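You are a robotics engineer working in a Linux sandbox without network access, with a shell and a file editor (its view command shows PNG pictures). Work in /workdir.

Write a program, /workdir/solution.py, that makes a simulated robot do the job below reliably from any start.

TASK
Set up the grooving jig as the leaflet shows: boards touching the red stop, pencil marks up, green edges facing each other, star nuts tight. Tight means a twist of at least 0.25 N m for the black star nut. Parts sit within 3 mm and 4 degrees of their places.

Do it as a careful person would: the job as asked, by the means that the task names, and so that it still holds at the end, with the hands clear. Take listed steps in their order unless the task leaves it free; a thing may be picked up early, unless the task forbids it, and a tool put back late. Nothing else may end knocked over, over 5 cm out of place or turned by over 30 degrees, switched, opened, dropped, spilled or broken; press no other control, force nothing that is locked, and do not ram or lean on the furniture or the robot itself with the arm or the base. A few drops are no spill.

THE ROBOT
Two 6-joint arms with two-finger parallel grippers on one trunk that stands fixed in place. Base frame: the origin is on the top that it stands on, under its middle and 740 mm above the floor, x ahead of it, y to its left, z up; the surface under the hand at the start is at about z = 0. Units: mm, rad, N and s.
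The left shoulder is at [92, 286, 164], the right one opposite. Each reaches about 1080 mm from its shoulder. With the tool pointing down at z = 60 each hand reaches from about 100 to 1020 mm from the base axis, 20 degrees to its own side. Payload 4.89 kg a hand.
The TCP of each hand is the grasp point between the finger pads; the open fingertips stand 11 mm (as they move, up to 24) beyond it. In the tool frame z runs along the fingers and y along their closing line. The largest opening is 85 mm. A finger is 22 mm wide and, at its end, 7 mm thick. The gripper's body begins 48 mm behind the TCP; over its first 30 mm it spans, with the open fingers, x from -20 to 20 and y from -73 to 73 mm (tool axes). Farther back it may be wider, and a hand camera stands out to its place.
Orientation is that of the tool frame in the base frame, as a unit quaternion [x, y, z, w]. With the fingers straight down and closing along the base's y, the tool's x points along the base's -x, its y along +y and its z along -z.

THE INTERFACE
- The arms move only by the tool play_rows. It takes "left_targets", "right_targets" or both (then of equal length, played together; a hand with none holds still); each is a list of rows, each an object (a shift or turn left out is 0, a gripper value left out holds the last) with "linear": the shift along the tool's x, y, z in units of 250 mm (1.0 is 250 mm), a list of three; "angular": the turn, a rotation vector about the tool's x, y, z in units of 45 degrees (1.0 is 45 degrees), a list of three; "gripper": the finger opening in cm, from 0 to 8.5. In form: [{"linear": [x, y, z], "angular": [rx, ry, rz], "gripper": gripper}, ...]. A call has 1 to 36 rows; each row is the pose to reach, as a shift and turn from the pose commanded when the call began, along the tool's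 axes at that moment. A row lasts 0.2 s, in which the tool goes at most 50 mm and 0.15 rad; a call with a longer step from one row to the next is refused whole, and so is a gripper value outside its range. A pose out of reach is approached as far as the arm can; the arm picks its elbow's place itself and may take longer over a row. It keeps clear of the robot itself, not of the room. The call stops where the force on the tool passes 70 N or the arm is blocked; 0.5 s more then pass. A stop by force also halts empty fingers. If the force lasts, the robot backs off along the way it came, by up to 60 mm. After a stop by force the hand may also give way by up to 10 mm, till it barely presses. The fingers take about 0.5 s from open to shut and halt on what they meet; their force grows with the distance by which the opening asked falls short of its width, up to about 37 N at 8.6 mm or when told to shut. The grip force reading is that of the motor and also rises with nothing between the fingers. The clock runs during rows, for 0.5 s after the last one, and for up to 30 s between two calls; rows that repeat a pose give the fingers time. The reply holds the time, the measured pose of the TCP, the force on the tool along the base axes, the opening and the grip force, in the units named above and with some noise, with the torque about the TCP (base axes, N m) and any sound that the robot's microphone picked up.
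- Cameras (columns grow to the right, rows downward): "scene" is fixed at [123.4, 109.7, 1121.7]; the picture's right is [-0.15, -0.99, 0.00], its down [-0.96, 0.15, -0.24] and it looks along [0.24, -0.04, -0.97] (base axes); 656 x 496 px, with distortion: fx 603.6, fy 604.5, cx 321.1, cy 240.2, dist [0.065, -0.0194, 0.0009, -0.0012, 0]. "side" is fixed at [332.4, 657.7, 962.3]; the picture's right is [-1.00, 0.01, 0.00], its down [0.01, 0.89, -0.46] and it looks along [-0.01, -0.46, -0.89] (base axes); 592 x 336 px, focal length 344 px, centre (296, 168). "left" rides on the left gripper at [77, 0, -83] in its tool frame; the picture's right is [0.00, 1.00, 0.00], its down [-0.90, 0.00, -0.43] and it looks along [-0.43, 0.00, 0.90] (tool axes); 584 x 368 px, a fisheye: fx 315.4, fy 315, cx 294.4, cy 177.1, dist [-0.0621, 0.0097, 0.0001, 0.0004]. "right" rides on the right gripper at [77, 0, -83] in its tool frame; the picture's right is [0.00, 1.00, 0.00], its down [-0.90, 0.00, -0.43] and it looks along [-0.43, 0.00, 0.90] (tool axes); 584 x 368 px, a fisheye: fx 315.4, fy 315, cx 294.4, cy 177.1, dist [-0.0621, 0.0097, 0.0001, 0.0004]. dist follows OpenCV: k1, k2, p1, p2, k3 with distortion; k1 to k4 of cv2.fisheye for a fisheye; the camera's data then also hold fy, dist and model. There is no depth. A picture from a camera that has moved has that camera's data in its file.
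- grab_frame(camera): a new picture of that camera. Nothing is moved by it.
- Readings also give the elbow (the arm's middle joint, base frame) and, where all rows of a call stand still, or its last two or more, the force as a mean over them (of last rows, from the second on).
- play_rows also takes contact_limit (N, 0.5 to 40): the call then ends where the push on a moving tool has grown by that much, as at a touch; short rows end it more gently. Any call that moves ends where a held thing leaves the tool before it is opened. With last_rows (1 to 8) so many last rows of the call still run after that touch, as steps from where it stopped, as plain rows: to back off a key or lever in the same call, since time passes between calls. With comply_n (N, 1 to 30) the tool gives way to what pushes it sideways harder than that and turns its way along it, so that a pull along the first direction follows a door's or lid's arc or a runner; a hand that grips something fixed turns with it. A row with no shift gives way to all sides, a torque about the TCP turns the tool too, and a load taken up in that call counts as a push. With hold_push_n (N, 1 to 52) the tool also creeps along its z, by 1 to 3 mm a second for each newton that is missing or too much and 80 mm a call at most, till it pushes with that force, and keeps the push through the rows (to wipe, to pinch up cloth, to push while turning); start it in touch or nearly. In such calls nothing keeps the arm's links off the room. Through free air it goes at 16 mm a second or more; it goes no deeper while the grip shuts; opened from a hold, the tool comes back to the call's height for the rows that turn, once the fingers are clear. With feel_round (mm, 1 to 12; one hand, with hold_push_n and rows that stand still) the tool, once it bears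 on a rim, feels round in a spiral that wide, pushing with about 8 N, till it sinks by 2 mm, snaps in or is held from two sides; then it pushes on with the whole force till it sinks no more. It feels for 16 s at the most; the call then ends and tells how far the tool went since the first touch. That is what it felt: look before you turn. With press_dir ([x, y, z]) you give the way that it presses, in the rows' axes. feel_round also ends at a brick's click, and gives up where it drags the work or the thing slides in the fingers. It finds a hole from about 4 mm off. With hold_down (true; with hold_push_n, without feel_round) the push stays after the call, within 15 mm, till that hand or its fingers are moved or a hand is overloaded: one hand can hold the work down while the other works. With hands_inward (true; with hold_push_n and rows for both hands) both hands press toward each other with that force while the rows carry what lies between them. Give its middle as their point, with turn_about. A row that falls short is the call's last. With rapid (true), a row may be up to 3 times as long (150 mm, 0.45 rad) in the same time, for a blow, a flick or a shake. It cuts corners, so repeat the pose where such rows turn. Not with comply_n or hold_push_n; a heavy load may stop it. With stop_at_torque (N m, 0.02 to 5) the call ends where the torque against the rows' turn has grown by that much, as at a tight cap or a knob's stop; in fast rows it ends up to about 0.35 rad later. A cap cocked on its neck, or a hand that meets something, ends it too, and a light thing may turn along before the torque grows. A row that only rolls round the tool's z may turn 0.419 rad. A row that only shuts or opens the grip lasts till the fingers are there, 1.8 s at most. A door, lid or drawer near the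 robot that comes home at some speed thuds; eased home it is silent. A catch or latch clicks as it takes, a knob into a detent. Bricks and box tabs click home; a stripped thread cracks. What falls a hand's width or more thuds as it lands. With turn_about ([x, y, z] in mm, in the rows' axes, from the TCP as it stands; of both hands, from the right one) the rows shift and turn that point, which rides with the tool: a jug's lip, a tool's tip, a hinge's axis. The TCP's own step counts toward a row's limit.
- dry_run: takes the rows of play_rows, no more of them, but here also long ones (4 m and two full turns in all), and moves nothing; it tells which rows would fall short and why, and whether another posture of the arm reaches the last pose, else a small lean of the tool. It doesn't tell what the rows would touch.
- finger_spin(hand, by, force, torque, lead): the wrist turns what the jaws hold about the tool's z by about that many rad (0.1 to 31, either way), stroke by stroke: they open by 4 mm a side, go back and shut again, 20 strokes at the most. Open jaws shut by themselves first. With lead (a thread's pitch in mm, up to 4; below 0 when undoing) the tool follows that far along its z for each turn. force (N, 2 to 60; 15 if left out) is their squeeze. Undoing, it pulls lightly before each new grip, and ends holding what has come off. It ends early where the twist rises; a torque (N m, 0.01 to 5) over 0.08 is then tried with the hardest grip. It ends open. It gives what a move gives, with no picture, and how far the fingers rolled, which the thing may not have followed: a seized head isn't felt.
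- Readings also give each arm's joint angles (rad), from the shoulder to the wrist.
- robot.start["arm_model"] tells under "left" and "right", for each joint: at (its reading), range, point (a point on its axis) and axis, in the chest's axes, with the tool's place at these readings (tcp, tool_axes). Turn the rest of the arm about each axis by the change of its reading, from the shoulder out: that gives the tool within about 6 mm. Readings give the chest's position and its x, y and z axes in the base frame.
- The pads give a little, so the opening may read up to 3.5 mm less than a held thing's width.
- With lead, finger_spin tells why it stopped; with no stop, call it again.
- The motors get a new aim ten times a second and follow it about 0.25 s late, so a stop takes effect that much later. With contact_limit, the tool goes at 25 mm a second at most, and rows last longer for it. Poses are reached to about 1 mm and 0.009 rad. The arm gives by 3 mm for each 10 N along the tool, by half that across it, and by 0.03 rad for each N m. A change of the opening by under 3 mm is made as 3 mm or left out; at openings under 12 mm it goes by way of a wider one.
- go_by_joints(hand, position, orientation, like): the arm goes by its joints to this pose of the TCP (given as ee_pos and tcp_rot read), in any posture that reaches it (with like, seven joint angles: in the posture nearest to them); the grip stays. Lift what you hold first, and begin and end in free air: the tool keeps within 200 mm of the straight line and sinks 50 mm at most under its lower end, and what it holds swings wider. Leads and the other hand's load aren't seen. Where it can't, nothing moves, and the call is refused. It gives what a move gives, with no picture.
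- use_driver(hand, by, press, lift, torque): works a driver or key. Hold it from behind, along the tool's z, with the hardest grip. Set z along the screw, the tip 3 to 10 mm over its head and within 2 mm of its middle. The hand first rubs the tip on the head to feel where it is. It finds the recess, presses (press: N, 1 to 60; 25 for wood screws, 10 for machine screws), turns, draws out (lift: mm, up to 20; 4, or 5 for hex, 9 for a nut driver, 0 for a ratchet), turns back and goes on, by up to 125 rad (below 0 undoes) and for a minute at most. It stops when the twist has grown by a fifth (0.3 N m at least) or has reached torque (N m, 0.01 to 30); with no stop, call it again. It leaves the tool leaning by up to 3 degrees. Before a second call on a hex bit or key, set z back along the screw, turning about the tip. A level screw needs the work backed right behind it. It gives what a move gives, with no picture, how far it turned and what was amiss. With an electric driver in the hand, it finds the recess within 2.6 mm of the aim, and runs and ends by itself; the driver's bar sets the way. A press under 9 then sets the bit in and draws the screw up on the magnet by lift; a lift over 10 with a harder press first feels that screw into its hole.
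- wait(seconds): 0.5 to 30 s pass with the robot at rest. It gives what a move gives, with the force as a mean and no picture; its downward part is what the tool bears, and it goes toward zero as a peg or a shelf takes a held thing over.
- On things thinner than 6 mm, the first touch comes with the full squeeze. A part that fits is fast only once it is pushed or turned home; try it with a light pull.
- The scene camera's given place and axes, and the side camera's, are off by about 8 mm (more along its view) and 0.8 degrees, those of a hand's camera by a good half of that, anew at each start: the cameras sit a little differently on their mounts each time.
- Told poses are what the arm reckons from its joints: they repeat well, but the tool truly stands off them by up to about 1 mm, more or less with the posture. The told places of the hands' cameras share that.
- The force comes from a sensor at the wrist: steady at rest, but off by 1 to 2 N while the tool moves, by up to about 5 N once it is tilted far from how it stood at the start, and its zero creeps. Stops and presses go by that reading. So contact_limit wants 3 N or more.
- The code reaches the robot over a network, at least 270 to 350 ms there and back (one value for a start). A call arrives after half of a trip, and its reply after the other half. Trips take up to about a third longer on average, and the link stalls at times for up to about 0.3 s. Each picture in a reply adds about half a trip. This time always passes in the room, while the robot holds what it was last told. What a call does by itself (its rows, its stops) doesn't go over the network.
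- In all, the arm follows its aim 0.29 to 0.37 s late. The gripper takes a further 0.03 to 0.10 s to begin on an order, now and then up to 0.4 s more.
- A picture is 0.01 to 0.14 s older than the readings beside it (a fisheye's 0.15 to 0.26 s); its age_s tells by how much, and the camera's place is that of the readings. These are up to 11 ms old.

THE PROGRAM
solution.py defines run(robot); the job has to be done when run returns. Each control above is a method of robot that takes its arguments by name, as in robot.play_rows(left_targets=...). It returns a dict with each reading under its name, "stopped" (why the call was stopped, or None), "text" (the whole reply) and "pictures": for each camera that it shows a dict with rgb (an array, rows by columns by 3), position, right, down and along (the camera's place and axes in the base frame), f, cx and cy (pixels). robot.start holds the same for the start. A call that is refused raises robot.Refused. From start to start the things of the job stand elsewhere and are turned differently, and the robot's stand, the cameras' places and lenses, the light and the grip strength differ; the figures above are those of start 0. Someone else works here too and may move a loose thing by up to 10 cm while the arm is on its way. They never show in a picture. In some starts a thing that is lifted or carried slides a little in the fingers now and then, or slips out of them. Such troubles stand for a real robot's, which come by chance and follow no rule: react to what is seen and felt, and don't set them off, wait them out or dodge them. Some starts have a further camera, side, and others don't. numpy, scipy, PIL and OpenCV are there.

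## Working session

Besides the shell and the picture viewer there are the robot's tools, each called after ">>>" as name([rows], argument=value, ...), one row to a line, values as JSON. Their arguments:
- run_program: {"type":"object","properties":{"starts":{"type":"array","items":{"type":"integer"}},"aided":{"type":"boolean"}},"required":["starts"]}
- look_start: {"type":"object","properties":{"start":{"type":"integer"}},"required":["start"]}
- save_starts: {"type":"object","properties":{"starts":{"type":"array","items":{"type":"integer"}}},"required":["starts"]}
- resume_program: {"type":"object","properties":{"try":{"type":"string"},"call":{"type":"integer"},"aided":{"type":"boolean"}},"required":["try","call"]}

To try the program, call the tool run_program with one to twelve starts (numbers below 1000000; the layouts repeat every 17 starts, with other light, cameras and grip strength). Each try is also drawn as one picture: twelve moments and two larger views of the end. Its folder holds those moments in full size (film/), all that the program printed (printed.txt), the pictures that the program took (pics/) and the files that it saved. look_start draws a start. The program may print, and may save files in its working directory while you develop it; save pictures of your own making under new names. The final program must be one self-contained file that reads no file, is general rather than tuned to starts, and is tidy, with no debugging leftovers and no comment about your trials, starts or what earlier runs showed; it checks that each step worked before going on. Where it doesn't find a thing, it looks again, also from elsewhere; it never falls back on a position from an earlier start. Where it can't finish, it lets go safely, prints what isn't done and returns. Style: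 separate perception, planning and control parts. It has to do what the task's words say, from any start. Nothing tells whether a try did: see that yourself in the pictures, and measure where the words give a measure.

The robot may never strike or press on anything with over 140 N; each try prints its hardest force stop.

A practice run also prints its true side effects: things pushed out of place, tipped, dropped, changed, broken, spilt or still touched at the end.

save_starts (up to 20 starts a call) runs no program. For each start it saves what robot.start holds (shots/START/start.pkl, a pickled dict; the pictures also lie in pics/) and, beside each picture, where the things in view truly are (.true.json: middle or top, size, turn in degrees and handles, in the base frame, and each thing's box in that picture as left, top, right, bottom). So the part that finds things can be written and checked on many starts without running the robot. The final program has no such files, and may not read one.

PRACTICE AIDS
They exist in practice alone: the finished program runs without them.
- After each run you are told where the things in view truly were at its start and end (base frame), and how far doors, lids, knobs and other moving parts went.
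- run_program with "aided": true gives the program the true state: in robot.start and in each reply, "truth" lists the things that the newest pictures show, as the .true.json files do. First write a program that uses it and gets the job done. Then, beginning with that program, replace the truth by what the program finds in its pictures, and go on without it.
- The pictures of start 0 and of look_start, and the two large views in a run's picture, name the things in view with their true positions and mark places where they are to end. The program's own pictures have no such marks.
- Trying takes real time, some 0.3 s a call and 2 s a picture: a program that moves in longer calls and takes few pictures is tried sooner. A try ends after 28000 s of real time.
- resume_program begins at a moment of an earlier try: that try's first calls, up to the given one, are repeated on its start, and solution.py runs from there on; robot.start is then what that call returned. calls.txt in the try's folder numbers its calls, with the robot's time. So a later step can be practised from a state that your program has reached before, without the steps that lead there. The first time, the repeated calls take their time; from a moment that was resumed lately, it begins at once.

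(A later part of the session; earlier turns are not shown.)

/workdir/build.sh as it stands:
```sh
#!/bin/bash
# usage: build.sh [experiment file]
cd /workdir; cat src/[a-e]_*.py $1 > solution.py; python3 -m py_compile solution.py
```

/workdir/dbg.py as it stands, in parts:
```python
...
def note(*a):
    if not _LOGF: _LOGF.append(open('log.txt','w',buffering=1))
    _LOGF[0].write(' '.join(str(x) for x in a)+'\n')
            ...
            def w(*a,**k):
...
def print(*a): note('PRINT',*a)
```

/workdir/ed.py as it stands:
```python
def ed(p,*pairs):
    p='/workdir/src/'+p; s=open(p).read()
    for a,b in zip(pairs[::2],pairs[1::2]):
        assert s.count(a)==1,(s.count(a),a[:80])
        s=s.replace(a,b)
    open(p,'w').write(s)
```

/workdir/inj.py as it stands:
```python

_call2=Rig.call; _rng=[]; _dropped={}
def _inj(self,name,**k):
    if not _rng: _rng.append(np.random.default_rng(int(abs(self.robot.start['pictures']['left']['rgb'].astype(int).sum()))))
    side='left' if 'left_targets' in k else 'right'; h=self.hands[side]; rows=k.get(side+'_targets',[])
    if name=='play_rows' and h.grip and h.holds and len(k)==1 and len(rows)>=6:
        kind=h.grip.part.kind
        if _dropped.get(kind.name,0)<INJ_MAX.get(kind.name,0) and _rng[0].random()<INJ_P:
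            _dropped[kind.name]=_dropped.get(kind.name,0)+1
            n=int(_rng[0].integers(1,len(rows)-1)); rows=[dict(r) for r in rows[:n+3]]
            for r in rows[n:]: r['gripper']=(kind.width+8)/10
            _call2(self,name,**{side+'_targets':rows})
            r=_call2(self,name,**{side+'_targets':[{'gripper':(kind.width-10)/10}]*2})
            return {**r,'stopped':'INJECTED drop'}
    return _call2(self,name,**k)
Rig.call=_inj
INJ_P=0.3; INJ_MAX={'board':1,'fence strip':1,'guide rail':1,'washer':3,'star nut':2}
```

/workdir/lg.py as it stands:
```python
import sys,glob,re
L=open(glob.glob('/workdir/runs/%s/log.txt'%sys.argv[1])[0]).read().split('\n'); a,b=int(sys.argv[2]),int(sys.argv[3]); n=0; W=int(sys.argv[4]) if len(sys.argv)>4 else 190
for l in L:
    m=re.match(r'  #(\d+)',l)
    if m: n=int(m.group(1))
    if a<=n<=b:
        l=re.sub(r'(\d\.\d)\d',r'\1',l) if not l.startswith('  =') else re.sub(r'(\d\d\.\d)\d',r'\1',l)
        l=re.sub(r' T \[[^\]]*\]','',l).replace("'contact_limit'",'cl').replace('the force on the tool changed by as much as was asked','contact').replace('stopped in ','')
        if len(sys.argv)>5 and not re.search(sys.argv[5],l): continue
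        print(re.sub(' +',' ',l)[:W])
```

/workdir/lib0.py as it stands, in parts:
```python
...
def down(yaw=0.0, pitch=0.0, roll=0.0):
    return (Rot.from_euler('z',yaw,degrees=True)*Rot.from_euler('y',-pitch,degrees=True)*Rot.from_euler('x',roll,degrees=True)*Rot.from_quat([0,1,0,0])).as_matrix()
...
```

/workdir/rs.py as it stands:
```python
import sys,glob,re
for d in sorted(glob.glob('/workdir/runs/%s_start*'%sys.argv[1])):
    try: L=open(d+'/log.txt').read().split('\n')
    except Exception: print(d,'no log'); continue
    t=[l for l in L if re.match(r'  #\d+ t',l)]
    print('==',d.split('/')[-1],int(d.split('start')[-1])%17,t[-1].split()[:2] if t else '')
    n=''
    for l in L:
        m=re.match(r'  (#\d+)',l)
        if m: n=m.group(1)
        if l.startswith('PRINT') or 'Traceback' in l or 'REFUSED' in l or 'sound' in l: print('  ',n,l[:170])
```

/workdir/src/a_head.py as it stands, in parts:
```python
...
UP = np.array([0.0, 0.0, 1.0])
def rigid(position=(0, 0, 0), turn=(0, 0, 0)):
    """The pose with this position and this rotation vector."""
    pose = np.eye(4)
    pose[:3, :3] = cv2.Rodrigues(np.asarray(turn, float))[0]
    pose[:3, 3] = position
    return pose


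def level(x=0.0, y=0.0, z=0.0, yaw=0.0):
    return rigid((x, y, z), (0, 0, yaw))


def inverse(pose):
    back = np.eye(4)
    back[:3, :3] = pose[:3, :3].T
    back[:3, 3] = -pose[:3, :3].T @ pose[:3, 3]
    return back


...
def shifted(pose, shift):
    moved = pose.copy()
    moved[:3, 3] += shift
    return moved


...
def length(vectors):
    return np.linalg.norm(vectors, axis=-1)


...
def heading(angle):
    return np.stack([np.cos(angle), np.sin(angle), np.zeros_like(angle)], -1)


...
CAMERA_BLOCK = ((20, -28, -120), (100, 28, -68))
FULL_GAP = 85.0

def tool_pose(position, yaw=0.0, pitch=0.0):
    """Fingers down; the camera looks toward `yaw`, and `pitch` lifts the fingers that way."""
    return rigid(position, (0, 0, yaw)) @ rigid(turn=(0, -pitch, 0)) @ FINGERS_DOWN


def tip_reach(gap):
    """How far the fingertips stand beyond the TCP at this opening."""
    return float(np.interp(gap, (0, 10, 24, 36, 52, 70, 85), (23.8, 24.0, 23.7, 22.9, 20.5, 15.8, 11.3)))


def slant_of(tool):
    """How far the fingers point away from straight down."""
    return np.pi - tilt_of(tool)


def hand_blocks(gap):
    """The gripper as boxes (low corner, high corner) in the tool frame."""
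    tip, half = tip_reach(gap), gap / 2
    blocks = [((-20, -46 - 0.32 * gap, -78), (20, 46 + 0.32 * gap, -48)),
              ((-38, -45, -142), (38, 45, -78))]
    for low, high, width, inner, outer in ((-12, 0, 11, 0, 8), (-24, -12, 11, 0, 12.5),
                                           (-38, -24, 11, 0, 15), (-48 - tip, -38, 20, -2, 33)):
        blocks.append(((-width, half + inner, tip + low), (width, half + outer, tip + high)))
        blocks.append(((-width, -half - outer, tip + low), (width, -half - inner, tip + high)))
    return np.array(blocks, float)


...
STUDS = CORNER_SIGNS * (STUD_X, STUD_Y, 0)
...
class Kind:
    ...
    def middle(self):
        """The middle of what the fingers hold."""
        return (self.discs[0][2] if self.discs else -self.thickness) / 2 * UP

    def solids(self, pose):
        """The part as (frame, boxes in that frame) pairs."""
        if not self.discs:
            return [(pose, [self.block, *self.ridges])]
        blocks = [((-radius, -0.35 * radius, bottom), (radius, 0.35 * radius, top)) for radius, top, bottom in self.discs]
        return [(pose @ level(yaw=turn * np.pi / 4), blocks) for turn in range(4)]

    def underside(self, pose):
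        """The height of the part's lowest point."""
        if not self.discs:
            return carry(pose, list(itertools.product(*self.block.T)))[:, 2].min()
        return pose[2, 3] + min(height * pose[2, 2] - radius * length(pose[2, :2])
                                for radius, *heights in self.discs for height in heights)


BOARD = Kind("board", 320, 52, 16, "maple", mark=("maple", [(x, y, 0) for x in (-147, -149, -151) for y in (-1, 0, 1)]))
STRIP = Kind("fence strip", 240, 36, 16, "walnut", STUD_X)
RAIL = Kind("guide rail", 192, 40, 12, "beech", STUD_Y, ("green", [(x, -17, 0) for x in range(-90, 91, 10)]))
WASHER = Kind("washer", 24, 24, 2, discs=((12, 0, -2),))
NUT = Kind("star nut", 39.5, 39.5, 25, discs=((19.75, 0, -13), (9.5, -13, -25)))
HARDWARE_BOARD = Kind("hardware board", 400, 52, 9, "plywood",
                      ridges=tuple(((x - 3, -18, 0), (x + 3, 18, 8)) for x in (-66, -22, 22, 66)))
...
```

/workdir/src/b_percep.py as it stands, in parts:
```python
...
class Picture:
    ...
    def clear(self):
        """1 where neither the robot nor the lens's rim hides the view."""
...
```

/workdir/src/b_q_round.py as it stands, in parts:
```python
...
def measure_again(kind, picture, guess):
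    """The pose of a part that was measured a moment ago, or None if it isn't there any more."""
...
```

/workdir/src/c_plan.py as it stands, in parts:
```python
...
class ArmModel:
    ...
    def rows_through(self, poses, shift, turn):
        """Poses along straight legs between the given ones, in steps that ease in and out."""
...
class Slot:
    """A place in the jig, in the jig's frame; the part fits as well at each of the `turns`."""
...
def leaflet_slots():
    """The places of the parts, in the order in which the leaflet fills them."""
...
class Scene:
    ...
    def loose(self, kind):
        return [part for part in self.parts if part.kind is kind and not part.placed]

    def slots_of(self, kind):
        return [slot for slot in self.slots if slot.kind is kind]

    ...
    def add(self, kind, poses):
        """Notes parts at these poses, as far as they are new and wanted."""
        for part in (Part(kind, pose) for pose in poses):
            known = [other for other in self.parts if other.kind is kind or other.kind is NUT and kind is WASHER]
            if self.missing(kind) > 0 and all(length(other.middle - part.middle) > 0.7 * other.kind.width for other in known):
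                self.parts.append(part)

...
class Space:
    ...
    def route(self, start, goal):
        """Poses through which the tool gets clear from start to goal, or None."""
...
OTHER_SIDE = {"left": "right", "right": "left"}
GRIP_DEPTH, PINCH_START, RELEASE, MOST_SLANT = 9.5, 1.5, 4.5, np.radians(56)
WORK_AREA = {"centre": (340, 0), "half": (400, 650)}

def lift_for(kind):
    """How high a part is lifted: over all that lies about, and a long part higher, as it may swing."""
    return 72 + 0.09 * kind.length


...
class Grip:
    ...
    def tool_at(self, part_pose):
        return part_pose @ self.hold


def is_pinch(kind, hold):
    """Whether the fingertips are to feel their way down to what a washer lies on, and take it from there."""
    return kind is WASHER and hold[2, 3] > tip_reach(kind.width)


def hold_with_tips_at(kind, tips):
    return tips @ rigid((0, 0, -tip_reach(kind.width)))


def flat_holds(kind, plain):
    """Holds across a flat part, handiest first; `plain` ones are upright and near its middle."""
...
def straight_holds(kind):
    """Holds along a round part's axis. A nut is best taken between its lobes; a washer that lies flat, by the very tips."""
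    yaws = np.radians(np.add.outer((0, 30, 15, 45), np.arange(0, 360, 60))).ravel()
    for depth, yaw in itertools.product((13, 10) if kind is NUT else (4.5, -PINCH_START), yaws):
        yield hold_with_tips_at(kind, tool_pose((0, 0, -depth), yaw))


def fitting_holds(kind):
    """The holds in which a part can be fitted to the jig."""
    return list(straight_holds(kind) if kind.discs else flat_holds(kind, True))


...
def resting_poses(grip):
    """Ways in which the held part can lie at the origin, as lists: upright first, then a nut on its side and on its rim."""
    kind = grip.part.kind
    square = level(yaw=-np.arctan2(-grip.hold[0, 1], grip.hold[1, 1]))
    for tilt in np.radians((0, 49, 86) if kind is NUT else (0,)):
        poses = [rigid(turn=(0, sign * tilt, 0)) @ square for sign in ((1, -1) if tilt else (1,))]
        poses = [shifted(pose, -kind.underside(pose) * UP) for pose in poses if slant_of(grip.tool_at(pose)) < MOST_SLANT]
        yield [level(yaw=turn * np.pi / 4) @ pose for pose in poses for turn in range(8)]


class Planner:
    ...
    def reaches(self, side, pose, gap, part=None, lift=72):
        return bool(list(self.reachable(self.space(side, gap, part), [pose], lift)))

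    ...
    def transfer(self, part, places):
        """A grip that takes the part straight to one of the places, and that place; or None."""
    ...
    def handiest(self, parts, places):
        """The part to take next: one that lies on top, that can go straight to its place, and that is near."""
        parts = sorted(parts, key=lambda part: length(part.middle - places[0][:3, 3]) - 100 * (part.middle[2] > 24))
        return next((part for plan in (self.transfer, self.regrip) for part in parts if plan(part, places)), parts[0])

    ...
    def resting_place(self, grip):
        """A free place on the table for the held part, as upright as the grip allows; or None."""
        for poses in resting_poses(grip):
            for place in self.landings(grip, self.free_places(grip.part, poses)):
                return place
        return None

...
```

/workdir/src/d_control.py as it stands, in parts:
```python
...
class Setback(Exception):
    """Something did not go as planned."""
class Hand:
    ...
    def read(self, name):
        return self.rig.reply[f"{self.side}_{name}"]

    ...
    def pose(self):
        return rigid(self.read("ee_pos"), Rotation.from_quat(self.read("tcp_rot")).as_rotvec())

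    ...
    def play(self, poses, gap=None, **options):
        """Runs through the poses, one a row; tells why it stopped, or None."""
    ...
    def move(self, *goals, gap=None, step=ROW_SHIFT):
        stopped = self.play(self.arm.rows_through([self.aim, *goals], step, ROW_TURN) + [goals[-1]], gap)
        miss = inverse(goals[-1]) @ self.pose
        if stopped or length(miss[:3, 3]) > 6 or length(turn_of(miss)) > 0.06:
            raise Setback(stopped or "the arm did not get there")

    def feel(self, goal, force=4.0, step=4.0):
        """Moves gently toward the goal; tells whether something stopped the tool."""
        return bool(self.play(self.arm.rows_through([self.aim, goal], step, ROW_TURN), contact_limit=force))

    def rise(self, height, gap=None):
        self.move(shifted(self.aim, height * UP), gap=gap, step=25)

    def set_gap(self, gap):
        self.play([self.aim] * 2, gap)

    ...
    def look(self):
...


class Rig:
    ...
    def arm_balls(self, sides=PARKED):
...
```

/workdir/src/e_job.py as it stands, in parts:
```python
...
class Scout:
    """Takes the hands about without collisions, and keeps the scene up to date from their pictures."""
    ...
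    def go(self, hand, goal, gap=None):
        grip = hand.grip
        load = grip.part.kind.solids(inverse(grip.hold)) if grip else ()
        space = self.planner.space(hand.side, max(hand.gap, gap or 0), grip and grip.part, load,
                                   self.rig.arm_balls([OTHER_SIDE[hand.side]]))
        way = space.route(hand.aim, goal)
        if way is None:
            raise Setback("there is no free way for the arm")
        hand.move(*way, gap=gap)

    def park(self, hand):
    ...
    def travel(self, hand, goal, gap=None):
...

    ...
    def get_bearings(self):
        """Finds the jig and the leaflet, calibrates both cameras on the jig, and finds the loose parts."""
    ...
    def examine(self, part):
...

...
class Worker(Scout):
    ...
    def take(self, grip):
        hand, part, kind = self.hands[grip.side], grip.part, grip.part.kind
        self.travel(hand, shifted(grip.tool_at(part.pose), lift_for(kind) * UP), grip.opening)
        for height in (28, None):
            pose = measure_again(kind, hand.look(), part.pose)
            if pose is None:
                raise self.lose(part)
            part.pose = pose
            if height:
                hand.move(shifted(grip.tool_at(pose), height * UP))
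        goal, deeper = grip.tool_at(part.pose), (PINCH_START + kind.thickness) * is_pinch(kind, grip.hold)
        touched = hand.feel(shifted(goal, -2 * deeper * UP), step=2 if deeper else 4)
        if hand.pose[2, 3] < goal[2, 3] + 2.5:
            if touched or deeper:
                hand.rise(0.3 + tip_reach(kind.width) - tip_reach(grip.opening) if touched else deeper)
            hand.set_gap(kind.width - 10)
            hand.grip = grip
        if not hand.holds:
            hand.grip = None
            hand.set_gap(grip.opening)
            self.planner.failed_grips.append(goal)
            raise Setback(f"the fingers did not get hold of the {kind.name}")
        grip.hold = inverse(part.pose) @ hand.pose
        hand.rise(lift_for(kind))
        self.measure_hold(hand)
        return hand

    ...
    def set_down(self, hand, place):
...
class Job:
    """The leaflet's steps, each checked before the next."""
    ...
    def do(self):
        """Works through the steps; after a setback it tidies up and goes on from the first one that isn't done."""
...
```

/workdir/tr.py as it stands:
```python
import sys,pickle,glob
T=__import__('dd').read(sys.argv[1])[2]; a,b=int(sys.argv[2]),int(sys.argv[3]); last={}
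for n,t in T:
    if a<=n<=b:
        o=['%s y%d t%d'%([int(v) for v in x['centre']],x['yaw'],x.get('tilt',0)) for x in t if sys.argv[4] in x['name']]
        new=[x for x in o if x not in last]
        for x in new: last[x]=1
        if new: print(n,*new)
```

```bash
cd /workdir
python3 - <<'E'
from ed import ed
ed('c_plan.py',
'''    """Whether the fingertips are to feel their way down to what a washer lies on, and take it from there."""
    return kind is WASHER and hold[2, 3] > tip_reach(kind.width)
''','''    return kind is WASHER and slant_of(hold) > 0.5
''',
'''    """Holds along a round part's axis. A nut is best taken between its lobes; a washer that lies flat, by the very tips."""
    yaws = np.radians(np.add.outer((0, 30, 15, 45), np.arange(0, 360, 60))).ravel()
    for depth, yaw in itertools.product((13, 10) if kind is NUT else (4.5, -PINCH_START), yaws):
        yield hold_with_tips_at(kind, tool_pose((0, 0, -depth), yaw))


def fitting_holds(kind):
    """The holds in which a part can be fitted to the jig."""
    return list(straight_holds(kind) if kind.discs else flat_holds(kind, True))
''','''    """Holds along a round part's axis; a nut is best taken between its lobes."""
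    for depth, yaw in itertools.product((13, 10) if kind is NUT else (4.5,), ROUND_YAWS):
        yield hold_with_tips_at(kind, tool_pose((0, 0, -depth), yaw))


def pinch_holds():
    """Upright fingertips ride up over a washer that lies flat; their corners take it, once they have felt their way down."""
    for lean, yaw in itertools.product(np.radians((-42, -52, -35)), ROUND_YAWS):
        yield hold_with_tips_at(WASHER, tool_pose(PINCH_START * UP, yaw, lean) @ level(x=FINGER_HALF))


def fitting_holds(kind):
    """The holds in which a part can be fitted to the jig."""
    if not kind.discs:
        return list(flat_holds(kind, True))
    return [*straight_holds(kind), *(pinch_holds() if kind is WASHER else ())]
''',
'''WORK_AREA = {''','''ROUND_YAWS = np.radians(np.add.outer((0, 30, 15, 45), np.arange(0, 360, 60))).ravel()
WORK_AREA = {''',
'''        poses = [shifted(pose, -kind.underside(pose) * UP) for pose in poses if slant_of(grip.tool_at(pose)) < MOST_SLANT]
''','''        poses = [shifted(pose, (fall - kind.underside(pose)) * UP) for pose in poses if slant_of(grip.tool_at(pose)) < MOST_SLANT]
''',
'''    kind = grip.part.kind
    square = level(''','''    kind = grip.part.kind
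    fall = 4.5 if kind is WASHER else 0.0
    square = level(''')
ed('a_head.py','FULL_GAP = 85.0','FULL_GAP, FINGER_HALF = 85.0, 11.0',
'''    for low, high, width, inner, outer in ((-12, 0, 11, 0, 8), (-24, -12, 11, 0, 12.5),
                                           (-38, -24, 11, 0, 15), (-48 - tip, -38, 20, -2, 33)):''',
'''    for low, high, width, inner, outer in ((-12, 0, FINGER_HALF, 0, 8), (-24, -12, FINGER_HALF, 0, 12.5),
                                           (-38, -24, FINGER_HALF, 0, 15), (-48 - tip, -38, 20, -2, 33)):''')
ed('e_job.py',
'''        grip = hand.grip
        load = grip.part.kind.solids(inverse(grip.hold)) if grip else ()
        space = self.planner.space(hand.side, max(hand.gap, gap or 0), grip and grip.part, load,
                                   self.rig.arm_balls([OTHER_SIDE[hand.side]]))
        way = space.route(hand.aim, goal)
        if way is None:
            raise Setback("there is no free way for the arm")
        hand.move(*way, gap=gap)
''','''        """Moves the hand by a free way; fingers that are to close do so on the way, or first where room is short."""
        grip, other_arm = hand.grip, self.rig.arm_balls([OTHER_SIDE[hand.side]])
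        load = grip.part.kind.solids(inverse(grip.hold)) if grip else ()
        for width in dict.fromkeys((max(hand.gap, gap or 0), hand.gap if gap is None else gap)):
            way = self.planner.space(hand.side, width, grip and grip.part, load, other_arm).route(hand.aim, goal)
            if way:
                if width < hand.gap:
                    hand.set_gap(width)
                return hand.move(*way, gap=gap)
        raise Setback("there is no free way for the arm")
''',
'''        self.travel(hand, shifted(grip.tool_at(part.pose), lift_for(kind) * UP), grip.opening)
        for height in (28, None):''','''        self.planner.failed_grips.append(grip.tool_at(part.pose))
        self.travel(hand, shifted(grip.tool_at(part.pose), lift_for(kind) * UP), grip.opening)
        for height in (28, None):''',
'''            if touched or deeper:
                hand.rise(0.3 + tip_reach(kind.width) - tip_reach(grip.opening) if touched else deeper)
''','''            if touched or deeper:
                hand.rise(deeper if not touched else 0.3 if deeper else 0.3 + tip_reach(kind.width) - tip_reach(grip.opening))
''',
'''            self.planner.failed_grips.append(goal)
            raise Setback(f"the fingers did not get hold of the {kind.name}")
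''','''            raise Setback(f"the fingers did not get hold of the {kind.name}")
        self.planner.failed_grips.pop()
''')
E
cat > exp_w2.py <<'E'
def run(robot):
    import builtins
    INJ_MAX.clear(); INJ_MAX['washer']=5
    globals()['INJ_P']=0.45
    try:
        job=Job(robot); job.scene.slots=[Slot(WASHER,level(*s[:2],2),tuple(np.arange(12)*np.pi/6)) for s in STUDS]
        job.board_faults=lambda: []
        Scout.HEIGHTS={HARDWARE_BOARD:(9,),WASHER:(19,3,35,47)}
        real=leaflet_slots()
        ts=Scout.take_stock
        def take_stock(self,p):
            own=self.scene.slots; self.scene.slots=own+[s for s in real if s.kind is not WASHER]
            self.HEIGHTS={BOARD:(16,),STRIP:(16,),RAIL:(12,),HARDWARE_BOARD:(9,),NUT:(18,),WASHER:(19,3,35,47)}
            ts(self,p); self.scene.slots=own
        Scout.take_stock=take_stock
        job.do()
    except Exception: note(_tb.format_exc()); builtins.print(_tb.format_exc()[-500:])
E
./build.sh "dbg.py inj.py exp_w2.py"
```

```text
(no output)
```

>>> run_program(starts=[4,7,84], aided=true)

```text
start 4: the program ran to its end; ended at 890 s after 360 calls; force stops 0; side effects: none; picture: runs/017_start4/film.png
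truly, at the start (base frame, mm): penciled maple board middle [262.0, 113.0, 8.0], turned 9.0 degrees; walnut fence strip middle [379.0, 354.0, 8.0], turned 1.0 degrees; green-edged guide rail middle [309.0, -453.0, 6.0], turned -74.0 degrees; penciled maple board middle [329.0, 218.0, 8.0], turned -4.0 degrees; walnut fence strip middle [352.0, -359.0, 8.0], turned -8.0 degrees; green-edged guide rail middle [308.0, -576.0, 6.0], turned 109.0 degrees; wide washer middle [524.0, -84.0, 18.0], turned -90.0 degrees; wide washer middle [524.0, -128.0, 18.0], turned -90.0 degrees; wide washer middle [525.0, -172.0, 18.0], turned -90.0 degrees; wide washer middle [525.0, -216.0, 18.0], turned -90.0 degrees; black star nut middle [542.0, 90.0, 13.0], turned -6.0 degrees; black star nut middle [527.0, -276.0, 22.0], turned -8.0 degrees; black star nut middle [468.0, 95.0, 13.0], turned -108.0 degrees; black star nut middle [526.0, -411.0, 13.0], turned -15.0 degrees; grooving jig leaflet middle [681.0, -100.0, 133.0], turned -90.0 degrees; hardware board middle [525.0, -150.0, 9.0], turned -90.0 degrees
truly, at the end (base frame, mm): penciled maple board middle [262.0, 113.0, 8.0], turned 9.0 degrees; walnut fence strip middle [379.0, 354.0, 8.0], turned 1.0 degrees; green-edged guide rail middle [309.0, -453.0, 6.0], turned -74.0 degrees; penciled maple board middle [329.0, 218.0, 8.0], turned -4.0 degrees; walnut fence strip middle [352.0, -359.0, 8.0], turned -8.0 degrees; green-edged guide rail middle [308.0, -576.0, 6.0], turned 109.0 degrees; wide washer middle [258.0, -58.0, 19.0], turned -79.0 degrees; wide washer middle [527.0, -127.0, 18.0], turned -89.0 degrees; wide washer middle [495.0, -183.0, 6.0], turned 83.0 degrees; wide washer middle [401.0, -58.0, 19.0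], turned -78.0 degrees; black star nut middle [542.0, 90.0, 13.0], turned -6.0 degrees; black star nut middle [530.0, -275.0, 22.0], turned -8.0 degrees; black star nut middle [468.0, 95.0, 13.0], turned -108.0 degrees; black star nut middle [526.0, -411.0, 13.0], turned -15.0 degrees; pointed walnut brace middle [283.0, 727.0, 15.0], turned 0.0 degrees; pointed walnut brace middle [283.0, 760.0, 15.0], turned 0.0 degrees

start 7: the program ran to its end; ended at 1313 s after 501 calls; force stops 0; side effects: none; picture: runs/017_start7/film.png
truly, at the start (base frame, mm): penciled maple board middle [370.0, 143.0, 8.0], turned 0.0 degrees; walnut fence strip middle [316.0, 362.0, 8.0], turned 158.0 degrees; green-edged guide rail middle [328.0, -415.0, 6.0], turned 86.0 degrees; penciled maple board middle [373.0, 222.0, 8.0], turned 1.0 degrees; walnut fence strip middle [333.0, -350.0, 8.0], turned 3.0 degrees; green-edged guide rail middle [452.0, -551.0, 6.0], turned 67.0 degrees; wide washer middle [520.0, -67.0, 18.0], turned -88.0 degrees; wide washer middle [522.0, -111.0, 18.0], turned -88.0 degrees; wide washer middle [524.0, -155.0, 18.0], turned -88.0 degrees; wide washer middle [525.0, -199.0, 18.0], turned -88.0 degrees; black star nut middle [532.0, 55.0, 22.0], turned -55.0 degrees; black star nut middle [457.0, 65.0, 15.0], turned -68.0 degrees; black star nut middle [457.0, -276.0, 15.0], turned 58.0 degrees; black star nut middle [450.0, -135.0, 15.0], turned -175.0 degrees; grooving jig leaflet middle [679.0, -120.0, 133.0], turned -90.0 degrees; hardware board middle [523.0, -133.0, 9.0], turned -88.0 degrees
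truly, at the end (base frame, mm): penciled maple board middle [370.0, 143.0, 8.0], turned 0.0 degrees; walnut fence strip middle [316.0, 362.0, 8.0], turned 158.0 degrees; green-edged guide rail middle [328.0, -415.0, 6.0], turned 86.0 degrees; penciled maple board middle [373.0, 222.0, 8.0], turned 1.0 degrees; walnut fence strip middle [333.0, -350.0, 8.0], turned 3.0 degrees; green-edged guide rail middle [452.0, -551.0, 6.0], turned 67.0 degrees; wide washer middle [259.0, -58.0, 19.0], turned -83.0 degrees; wide washer middle [453.0, -115.0, 1.0], turned -74.0 degrees; wide washer middle [401.0, -57.0, 19.0], turned -4.0 degrees; wide washer middle [480.0, -146.0, 1.0], turned -115.0 degrees; black star nut middle [532.0, 55.0, 22.0], turned -55.0 degrees; black star nut middle [457.0, 65.0, 15.0], turned -68.0 degrees; black star nut middle [457.0, -276.0, 15.0], turned 58.0 degrees; black star nut middle [450.0, -135.0, 15.0], turned -175.0 degrees; pointed walnut brace middle [283.0, 727.0, 15.0], turned 0.0 degrees; pointed walnut brace middle [283.0, 760.0, 15.0], turned 0.0 degrees

start 84: the program ran to its end; ended at 989 s after 401 calls; force stops 0; side effects: none; picture: runs/017_start84/film.png
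truly, at the start (base frame, mm): penciled maple board middle [288.0, 234.0, 8.0], turned -4.0 degrees; walnut fence strip middle [327.0, 415.0, 8.0], turned -167.0 degrees; green-edged guide rail middle [262.0, -318.0, 6.0], turned 84.0 degrees; penciled maple board middle [394.0, 323.0, 8.0], turned -1.0 degrees; walnut fence strip middle [268.0, -244.0, 8.0], turned -2.0 degrees; green-edged guide rail middle [502.0, -486.0, 6.0], turned 30.0 degrees; wide washer middle [498.0, 36.0, 18.0], turned -91.0 degrees; wide washer middle [497.0, -8.0, 18.0], turned -91.0 degrees; wide washer middle [496.0, -52.0, 18.0], turned -91.0 degrees; wide washer middle [495.0, -96.0, 18.0], turned -91.0 degrees; black star nut middle [455.0, 123.0, 13.0], turned -60.0 degrees; black star nut middle [502.0, 226.0, 13.0], turned -137.0 degrees; black star nut middle [178.0, -352.0, 13.0], turned 32.0 degrees; black star nut middle [516.0, -205.0, 22.0], turned -66.0 degrees; grooving jig leaflet middle [665.0, -46.0, 133.0], turned -92.0 degrees; hardware board middle [496.0, -30.0, 9.0], turned -91.0 degrees
truly, at the end (base frame, mm): penciled maple board middle [288.0, 234.0, 8.0], turned -4.0 degrees; walnut fence strip middle [327.0, 415.0, 8.0], turned -167.0 degrees; green-edged guide rail middle [262.0, -318.0, 6.0], turned 84.0 degrees; penciled maple board middle [394.0, 323.0, 8.0], turned -1.0 degrees; walnut fence strip middle [268.0, -244.0, 8.0], turned -2.0 degrees; green-edged guide rail middle [502.0, -486.0, 6.0], turned 30.0 degrees; wide washer middle [259.0, 42.0, 19.0], turned -66.0 degrees; wide washer middle [448.0, 0.0, 1.0], turned 25.0 degrees; wide washer middle [401.0, 42.0, 19.0], turned 22.0 degrees; wide washer middle [259.0, -83.0, 19.0], turned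 -79.0 degrees; black star nut middle [455.0, 123.0, 13.0], turned -60.0 degrees; black star nut middle [502.0, 226.0, 13.0], turned -137.0 degrees; black star nut middle [178.0, -352.0, 13.0], turned 32.0 degrees; black star nut middle [516.0, -205.0, 22.0], turned -66.0 degrees; pointed walnut brace middle [283.0, 827.0, 15.0], turned 0.0 degrees; pointed walnut brace middle [387.0, 827.0, 15.0], turned 0.0 degrees
```

```bash
cd /workdir && python3 rs.py 017
```

```text
== 017_start4 4 ['#360', 't889.8']
   #99 PRINT washer 3: the washer is not where it was
   #133 PRINT washer 3: INJECTED drop
   #168 PRINT washer 3: INJECTED drop
   #197 PRINT washer 3: the fingers did not get hold of the washer
   #230 PRINT washer 3: the fingers did not get hold of the washer
   #263 PRINT washer 3: the fingers did not get hold of the washer
   #292 PRINT washer 3: the fingers did not get hold of the washer
   #325 PRINT washer 3: the fingers did not get hold of the washer
   #358 PRINT washer 3: the fingers did not get hold of the washer
   #360 PRINT Not done: washer 3, washer 4, the last check
== 017_start7 7 ['#501', 't1313.2']
   #52 PRINT washer 1: INJECTED drop
   #85 PRINT washer 1: the fingers did not get hold of the washer
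   #110 PRINT washer 1: the fingers can't get at the washer
   #171 PRINT washer 2: INJECTED drop
   #203 PRINT washer 2: the fingers did not get hold of the washer
   #227 PRINT washer 2: the washer is not where it was
   #271 PRINT washer 3: the fingers can't get at the washer
   #312 PRINT washer 3: the fingers did not get hold of the washer
   #344 PRINT washer 3: the fingers did not get hold of the washer
   #373 PRINT washer 3: the fingers did not get hold of the washer
   #405 PRINT washer 3: the fingers did not get hold of the washer
   #429 PRINT washer 3: the washer is not where it was
   #449 PRINT washer 3: the washer is not where it was
   #474 PRINT washer 3: the fingers can't get at the washer
   #499 PRINT washer 3: the fingers can't get at the washer
   #501 PRINT Not done: washer 3, washer 4, the last check
== 017_start84 16 ['#401', 't988.6']
   #52 PRINT washer 1: INJECTED drop
   #113 PRINT washer 2: INJECTED drop
   #145 PRINT washer 2: the fingers did not get hold of the washer
   #215 PRINT washer 4: the fingers can't get at the washer
   #239 PRINT washer 4: the fingers can't get at the washer
   #263 PRINT washer 4: the fingers can't get at the washer
   #283 PRINT washer 4: the fingers can't get at the washer
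   #307 PRINT washer 4: the fingers can't get at the washer
   #331 PRINT washer 4: the fingers can't get at the washer
   #351 PRINT washer 4: the fingers can't get at the washer
   #375 PRINT washer 4: the fingers can't get at the washer
   #399 PRINT washer 4: the fingers can't get at the washer
   #401 PRINT Not done: washer 4, the last check
```

```bash
cd /workdir && for r in 017_start4 017_start7 017_start84; do echo == $r; grep -n -E "take Grip|STOP|gap 1[34]\.|PRINT" runs/$r/log.txt | grep -B3 "did not get hold" | grep -v "^--" | sed -E 's/ T \[[^]]*\]//; s/STOP stopped in//; s/the force on the tool.*//; s/\{.*\}//; s/ +/ /g' | cut -c1-150 | grep -v PRINT | head -18; done
```

```text
== 017_start4
310: #169 t396.8 r 2r <401.40 -176.40 130.70 y-50.57 t179.89> F [ 1. 0.1 -0.3] gap 14.4 0.1 
349:> take Grip(right washer<492.02 -192.84 9.15 y71.24 t33.51> hold<3.84 -6.65 26.47 y120.00 t138.00> o30)
360: #196 t468.1 r 2r <483.40 -191.10 32.10 y-174.36 t169.35> F [ 0.6 0.9 -1.1] gap 14.4 0.1 
408:> take Grip(right washer<492.25 -193.16 8.02 y-10.08 t28.21> hold<7.68 0.00 26.47 y180.00 t138.00> o30)
419: #229 t550.8 r 2r <486.20 -195.30 31.90 y173.71 t164.75> F [0.6 0.8 0.1] gap 13.6 0.0 
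467:> take Grip(right washer<493.96 -189.04 9.64 y2.06 t36.60> hold<6.65 3.84 26.47 y-150.00 t138.00> o30)
476: #260 t633.2 r 19r <482.90 -185.90 30.20 y-156.72 t159.43> F [-0.4 1. 0.2] gap 30.0 0.1 row 19 (right hand): 
478: #262 t636.3 r 2r <482.90 -185.90 30.20 y-156.72 t159.43> F [-0.4 1.4 -0.4] gap 14.0 0.1 
522:> take Grip(right washer<495.92 -188.71 9.07 y-53.49 t37.99> hold<7.42 1.99 26.47 y-165.00 t138.00> o30)
531: #289 t708.9 r 19r <484.40 -194.10 30.30 y157.38 t158.26> F [0.7 0.6 1.6] gap 30.4 0.0 row 19 (right hand): 
533: #291 t711.9 r 2r <484.30 -194.10 30.50 y157.16 t158.60> F [0.1 0.4 1.2] gap 14.4 0.0 
581:> take Grip(right washer<492.95 -188.38 7.76 y-56.63 t32.75> hold<5.95 10.31 24.76 y-120.00 t128.00> o30)
592: #324 t794.9 r 2r <489.00 -187.60 32.10 y-174.19 t160.28> F [0.3 0. 0. ] gap 14.4 0.5 
640:> take Grip(right washer<492.59 -184.73 7.85 y-46.97 t27.46> hold<7.68 0.00 26.47 y180.00 t138.00> o30)
649: #355 t878.7 r 19r <485.10 -189.60 30.60 y146.56 t152.65> F [0.4 0.4 1.6] gap 30.4 0.1 row 19 (right hand): 
651: #357 t881.7 r 2r <485.10 -189.70 30.70 y146.53 t152.75> F [0.2 0.9 1.2] gap 14.4 0.2 
== 017_start7
134:> take Grip(right washer<486.47 -165.48 7.58 y-61.14 t27.07> hold<6.65 3.84 26.47 y-150.00 t138.00> o30)
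143: #82 t203.9 r 19r <480.90 -168.90 29.70 y158.75 t157.71> F [-0.9 0. 1.6] gap 29.9 0.1 row 19 (right hand): 
145: #84 t206.9 r 2r <480.90 -168.90 29.60 y158.75 t157.71> F [-0.6 -0.5 0.8] gap 13.9 0.1 
355:> take Grip(right washer<432.65 -74.31 20.60 y67.53 t0.00> hold<-3.84 -6.65 26.47 y60.00 t138.00> o30)
364: #200 t488.4 r 19r <437.90 -79.80 42.70 y127.02 t137.56> F [-1.5 -0.7 2.3] gap 29.9 0.1 row 19 (right hand): 
366: #202 t492.0 r 2r <437.90 -80.30 43.40 y127.30 t138.22> F [ 0.3 -1.1 4.5] gap 13.6 0.0 
566:> take Grip(left washer<465.34 -77.80 2.89 y-137.27 t0.00> hold<-7.68 0.00 26.47 y-0.00 t138.00> o30)
575: #309 t757.5 l 19r <470.60 -73.10 25.60 y-137.30 t138.12> F [-0.5 0.6 0.2] gap 29.6 0.1 row 19 (left hand): 
577: #311 t760.4 l 2r <472.10 -72.90 27.50 y-137.07 t137.89> F [0.8 0. 5.2] gap 13.9 0.4 
624:> take Grip(right washer<463.73 -75.11 3.28 y37.30 t0.00> hold<-3.84 6.65 26.47 y-60.00 t138.00> o30)
633: #341 t838.4 r 19r <457.10 -72.70 25.00 y-22.65 t138.20> F [ 0.8 0.3 -0.3] gap 29.9 0.1 row 19 (right hand): 
635: #343 t841.3 r 2r <456.50 -72.00 27.00 y-22.71 t137.47> F [ 0.4 -0.6 4. ] gap 13.6 0.0 
680:> take Grip(left washer<465.06 -72.05 2.92 y114.85 t0.00> hold<3.84 6.65 26.47 y-120.00 t138.00> o30)
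690: #370 t922.5 l 19r <457.40 -71.50 25.30 y-5.03 t137.76> F [-1.1 -1.2 -0.6] gap 29.6 0.1 row 19 (left hand): 
692: #372 t930.0 l 2r <457.30 -71.60 27.30 y-5.46 t137.87> F [-2.2 -2.3 1.9] gap 13.6 0.0 
741:> take Grip(right washer<464.73 -68.77 2.92 y-118.87 t0.00> hold<-7.68 0.00 26.47 y-0.00 t138.00> o30)
750: #402 t1011.0 r 19r <468.60 -61.60 25.00 y-118.71 t138.25> F [-1. -1.2 0.8] gap 29.9 0.1 row 19 (right hand): 
752: #404 t1013.8 r 2r <468.30 -61.40 25.60 y-118.71 t138.25> F [-1. 0.2 1.9] gap 13.9 0.3 
== 017_start84
241:> take Grip(right washer<458.74 0.64 2.41 y-124.28 t0.00> hold<-2.29 3.97 27.22 y-60.00 t145.00> o30)
250: #142 t343.9 r 19r <463.10 0.10 25.50 y175.88 t145.06> F [ 0.1 -0.6 0.1] gap 30.4 0.1 row 19 (right hand): 
252: #144 t346.9 r 2r <463.60 0.00 26.30 y175.96 t144.68> F [ 1.6 -0.7 1.1] gap 14.5 0.1 
```

```bash
cd /workdir && python3 tr.py 017_start4 90 360 washer | head -30; python3 lg.py 017_start4 93 99 200; python3 tr.py 017_start7 40 501 washer | head -50
```

```text
90 [258, -58, 19] y-79 t0 [524, -128, 18] y-90 t0 [525, -172, 18] y-90 t0 [401, -58, 19] y-78 t0
129 [525, -171, 18] y-88 t1
130 [525, -171, 93] y-88 t1
132 [518, -172, 18] y-83 t0
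164 [518, -171, 18] y-84 t2
165 [518, -171, 92] y-84 t2
167 [493, -192, 7] y67 t150
196 [493, -194, 7] y69 t148
197 [493, -193, 7] y69 t149
229 [525, -128, 18] y-90 t0 [495, -189, 8] y68 t143
230 [495, -189, 7] y69 t145
262 [526, -128, 18] y-89 t0 [497, -189, 7] y68 t144
263 [497, -189, 7] y69 t145
291 [498, -188, 8] y69 t143
292 [493, -188, 6] y71 t152
324 [493, -185, 9] y69 t134
325 [493, -184, 6] y84 t154
357 [527, -127, 18] y-89 t0 [495, -183, 6] y83 t154
 #93 look right pic36 <280.1 -110.2 150.1 y-179.8 t179.7>
 #94 t201.1 r 7r <280.1 -110.2 149.8 y-90.1 t179.8> F [ 1. 0.4 -0.3] gap 85.2 0.0 
 #95 look right pic37 <280.1 -110.2 149.8 y-90.1 t179.8>
 = find_round washer, (pic36, pic37), 10, 19 -> ((<258.7 -58.1 21.0 y-26.3 t0.65>, 1.03), (<402.0 -58.1 19.8 y29.8 t0.85>, 0.89), (<349.6 -306.4 26.3 y-178.7 t29.7>, 0.53), (<383.0 -302.5 28.3 y-85.3 
 = find_round washer, (pic36, pic37), 10, 3 -> ((<258.7 -58.2 21.4 y-114.8 t0.25>, 1.08), (<401.9 -58.0 19.8 y38.4 t1.28>, 0.94), (<214.9 49.9 11.3 y-78.5 t57.2>, 0.48), (<164.7 51.6 11.8 y7.62 t89.0>
 = find_round washer, (pic36, pic37), 10, 35 -> ((<258.7 -58.2 21.4 y9.80 t0.78>, 0.98), (<401.8 -58.1 20.1 y-128.7 t0.79>, 0.85), (<88.7 -28.8 41.9 y4.33 t25.1>, 0.62), (<367.6 -288.9 46.6 y-27.3 t30
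 = find_round washer, (pic36, pic37), 10, 47 -> ((<93.3 -32.7 46.7 y-16.9 t24.5>, 0.60), (<258.5 -59.1 24.2 y109.5 t24.2>, 0.78), (<334.9 -282.7 51.2 y89.8 t25.0>, 0.54), (<387.1 -61.7 36.3 y-85.3 t5.
> regrip washer<84.3 -24.8 37.3 y119.2 t24.5>, (<258.6 -182.7 25.1 y90.0 t0.0>, <258.6 -182.7 25.1 y120.0 t0.0>, <258.6 -182.7 25.1 y150.0 t0.0>, <258.6 -182.7 25.1 y180.0 t0.0>, <258.6 -182.7 25.1 y-
> examine washer<84.3 -24.8 37.3 y119.2 t24.5>
 #96 t208.5 r 8r <127.5 -66.9 146.7 y-44.9 t179.8> F [ 0.8 -0.4 -0.3] gap 85.2 0.1 
 #97 look right pic38 <127.5 -66.9 146.7 y-44.9 t179.8>
 #98 t211.6 r 8r <144.3 -24.5 146.8 y0.0 t179.8> F [ 0.2 -0.1 0.1] gap 85.2 0.0 
 #99 look right pic39 <144.3 -24.5 146.8 y0.0 t179.8>
 = measure_lying washer, (pic38, pic39), <84.3 -24.8 37.3 y119.2 t24.5> -> None 0.2s
! Setback in examine the washer is not where it was
PRINT washer 3: the washer is not where it was
> recover 
40 [520, -67, 18] y-88 t0 [522, -111, 18] y-88 t0 [524, -155, 18] y-88 t0 [525, -199, 18] y-88 t0
48 [525, -199, 18] y-88 t1
49 [525, -199, 92] y-88 t1
51 [487, -165, 5] y-103 t24
84 [480, -146, 1] y-115 t0
136 [521, -67, 19] y-76 t0
137 [520, -67, 92] y-76 t0
139 [258, -58, 76] y-81 t0
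140 [259, -58, 76] y-81 t0
141 [258, -58, 60] y-81 t0
143 [258, -58, 60] y-82 t0
145 [257, -58, 60] y-82 t0
147 [257, -59, 56] y-82 t0
148 [259, -58, 21] y-82 t3
149 [259, -58, 24] y-82 t3
150 [259, -58, 19] y-83 t0
167 [522, -111, 18] y-87 t1
168 [521, -111, 92] y-87 t1
170 [433, -74, 19] y-51 t0
202 [448, -65, 1] y-42 t0
253 [524, -155, 19] y-87 t0
254 [524, -155, 92] y-87 t0
256 [401, -58, 77] y-5 t1
258 [401, -58, 59] y-4 t1
260 [401, -58, 52] y-4 t1
261 [401, -58, 23] y-4 t1
262 [401, -57, 19] y-4 t0
298 [448, -66, 1] y-42 t0
299 [465, -77, 1] y-42 t0
300 [466, -77, 1] y-42 t0
311 [464, -75, 1] y-29 t0
343 [465, -72, 1] y-40 t0
344 [465, -71, 1] y-40 t0
372 [465, -69, 1] y-27 t0
373 [465, -68, 1] y-27 t0
404 [453, -115, 1] y-74 t0
```

```bash
cd /workdir && cat > exp_w.py <<'E'
def run(robot):
    import builtins
    try:
        job=Job(robot); w=job.worker; sc=w.scene; pl=w.planner
        w.get_bearings()
        slot=sc.slots_of(WASHER)[0]; places=[sc.jig@slot.pose@level(yaw=t) for t in slot.turns]
        part=pl.handiest(sc.loose(WASHER),places); w.examine(part)
        grip=pl.transfer(part,places)[0]; hand=w.take(grip)
        w.set_down(hand,pl.resting_place(grip)); part.pose[2,3]=2
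        w.examine(part)
        rng=np.random.default_rng(int(robot.start['pictures']['left']['rgb'].astype(int).sum()))
        def tru(near):
            ws=[t for t in w.rig.reply.get('truth',[]) if 'washer' in t['name']]
            ws=[t for t in ws if length(np.array(t['centre'][:2])-near[:2])<60]
            return min(ws,key=lambda t:length(np.array(t['centre'][:2])-near[:2]))['centre'] if ws else None
        yaw0=None
        while w.rig.reply['time_s']<850:
          try:
            pitch=rng.choice([0,0,20,-20,30,-30,35,-35,-42,-50]); off=rng.choice([-1.5,-0.5,0.3,0.7]); ask=rng.choice([22,21,19,14]); dx=rng.choice([-3,-1.5,0,1.5,3]); start=rng.choice([27,30])
            pr=np.radians(pitch); corner=-np.sign(pitch)*11
            def G(yaw): return tool_pose(part.middle*(1,1,0)+dx*heading(yaw),yaw,pr)@rigid((corner,0,-tip_reach(24)))
            for yaw in ([] if yaw0 is None else [yaw0])+list(np.radians((0,45,-45,90,-90,135,-135,180))):
                if pl.reaches(hand.side,shifted(G(yaw),4*UP),start,part): break
            else: continue
            yaw0=yaw
            w.travel(hand,shifted(G(yaw),30*UP),start)
            p=measure_again(WASHER,hand.look(),part.pose)
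            if p is None:
                t=tru(part.middle)
                if t is None: note('PRINT lost'); break
                part.pose=level(t[0],t[1],2); continue
            part.pose=level(*p[:2,3],2); goal=G(yaw)
            hand.move(shifted(goal,5*UP))
            hand.feel(shifted(goal,-4*UP),step=1.5)
            z0=hand.pose[2,3]
            hand.play([shifted(hand.aim,off*UP)]*2); f1=hand.read('force')[2]
            hand.play([hand.aim]*2,ask); z1=hand.pose[2,3]; f2=hand.read('force')[2]; g1=hand.gap; gf=hand.read('grip_force')
            hand.play(hand.arm.rows_through([hand.aim,shifted(hand.aim,14*UP)],10,0.1)); hand.look(); t1=tru(part.middle); g2=hand.gap
            held1=t1 is not None and t1[2]>6; held2=False
            if held1:
                if ask>14: hand.set_gap(14)
                held2=hand.gap>20; g3=hand.gap
                hand.play(hand.arm.rows_through([hand.aim,shifted(goal,1.5*UP)],10,0.1)); hand.set_gap(30)
            elif t1 is not None and length(np.array(t1[:2])-part.middle[:2])>2: part.pose=level(t1[0],t1[1],2)
            note('RES',pitch,off,ask,dx,start,'%.1f %.1f %.1f %.1f %.1f %.0f %.1f'%(z0-goal[2,3],f1,f2,z1-z0,g1,gf,g2),int(held1),int(held2))
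          except Setback as e: note('PRINT',e); hand.rise(30)
    except Exception: note(_tb.format_exc()); builtins.print(_tb.format_exc()[-500:])
E
./build.sh "dbg.py exp_w.py"
```

```text
(no output)
```

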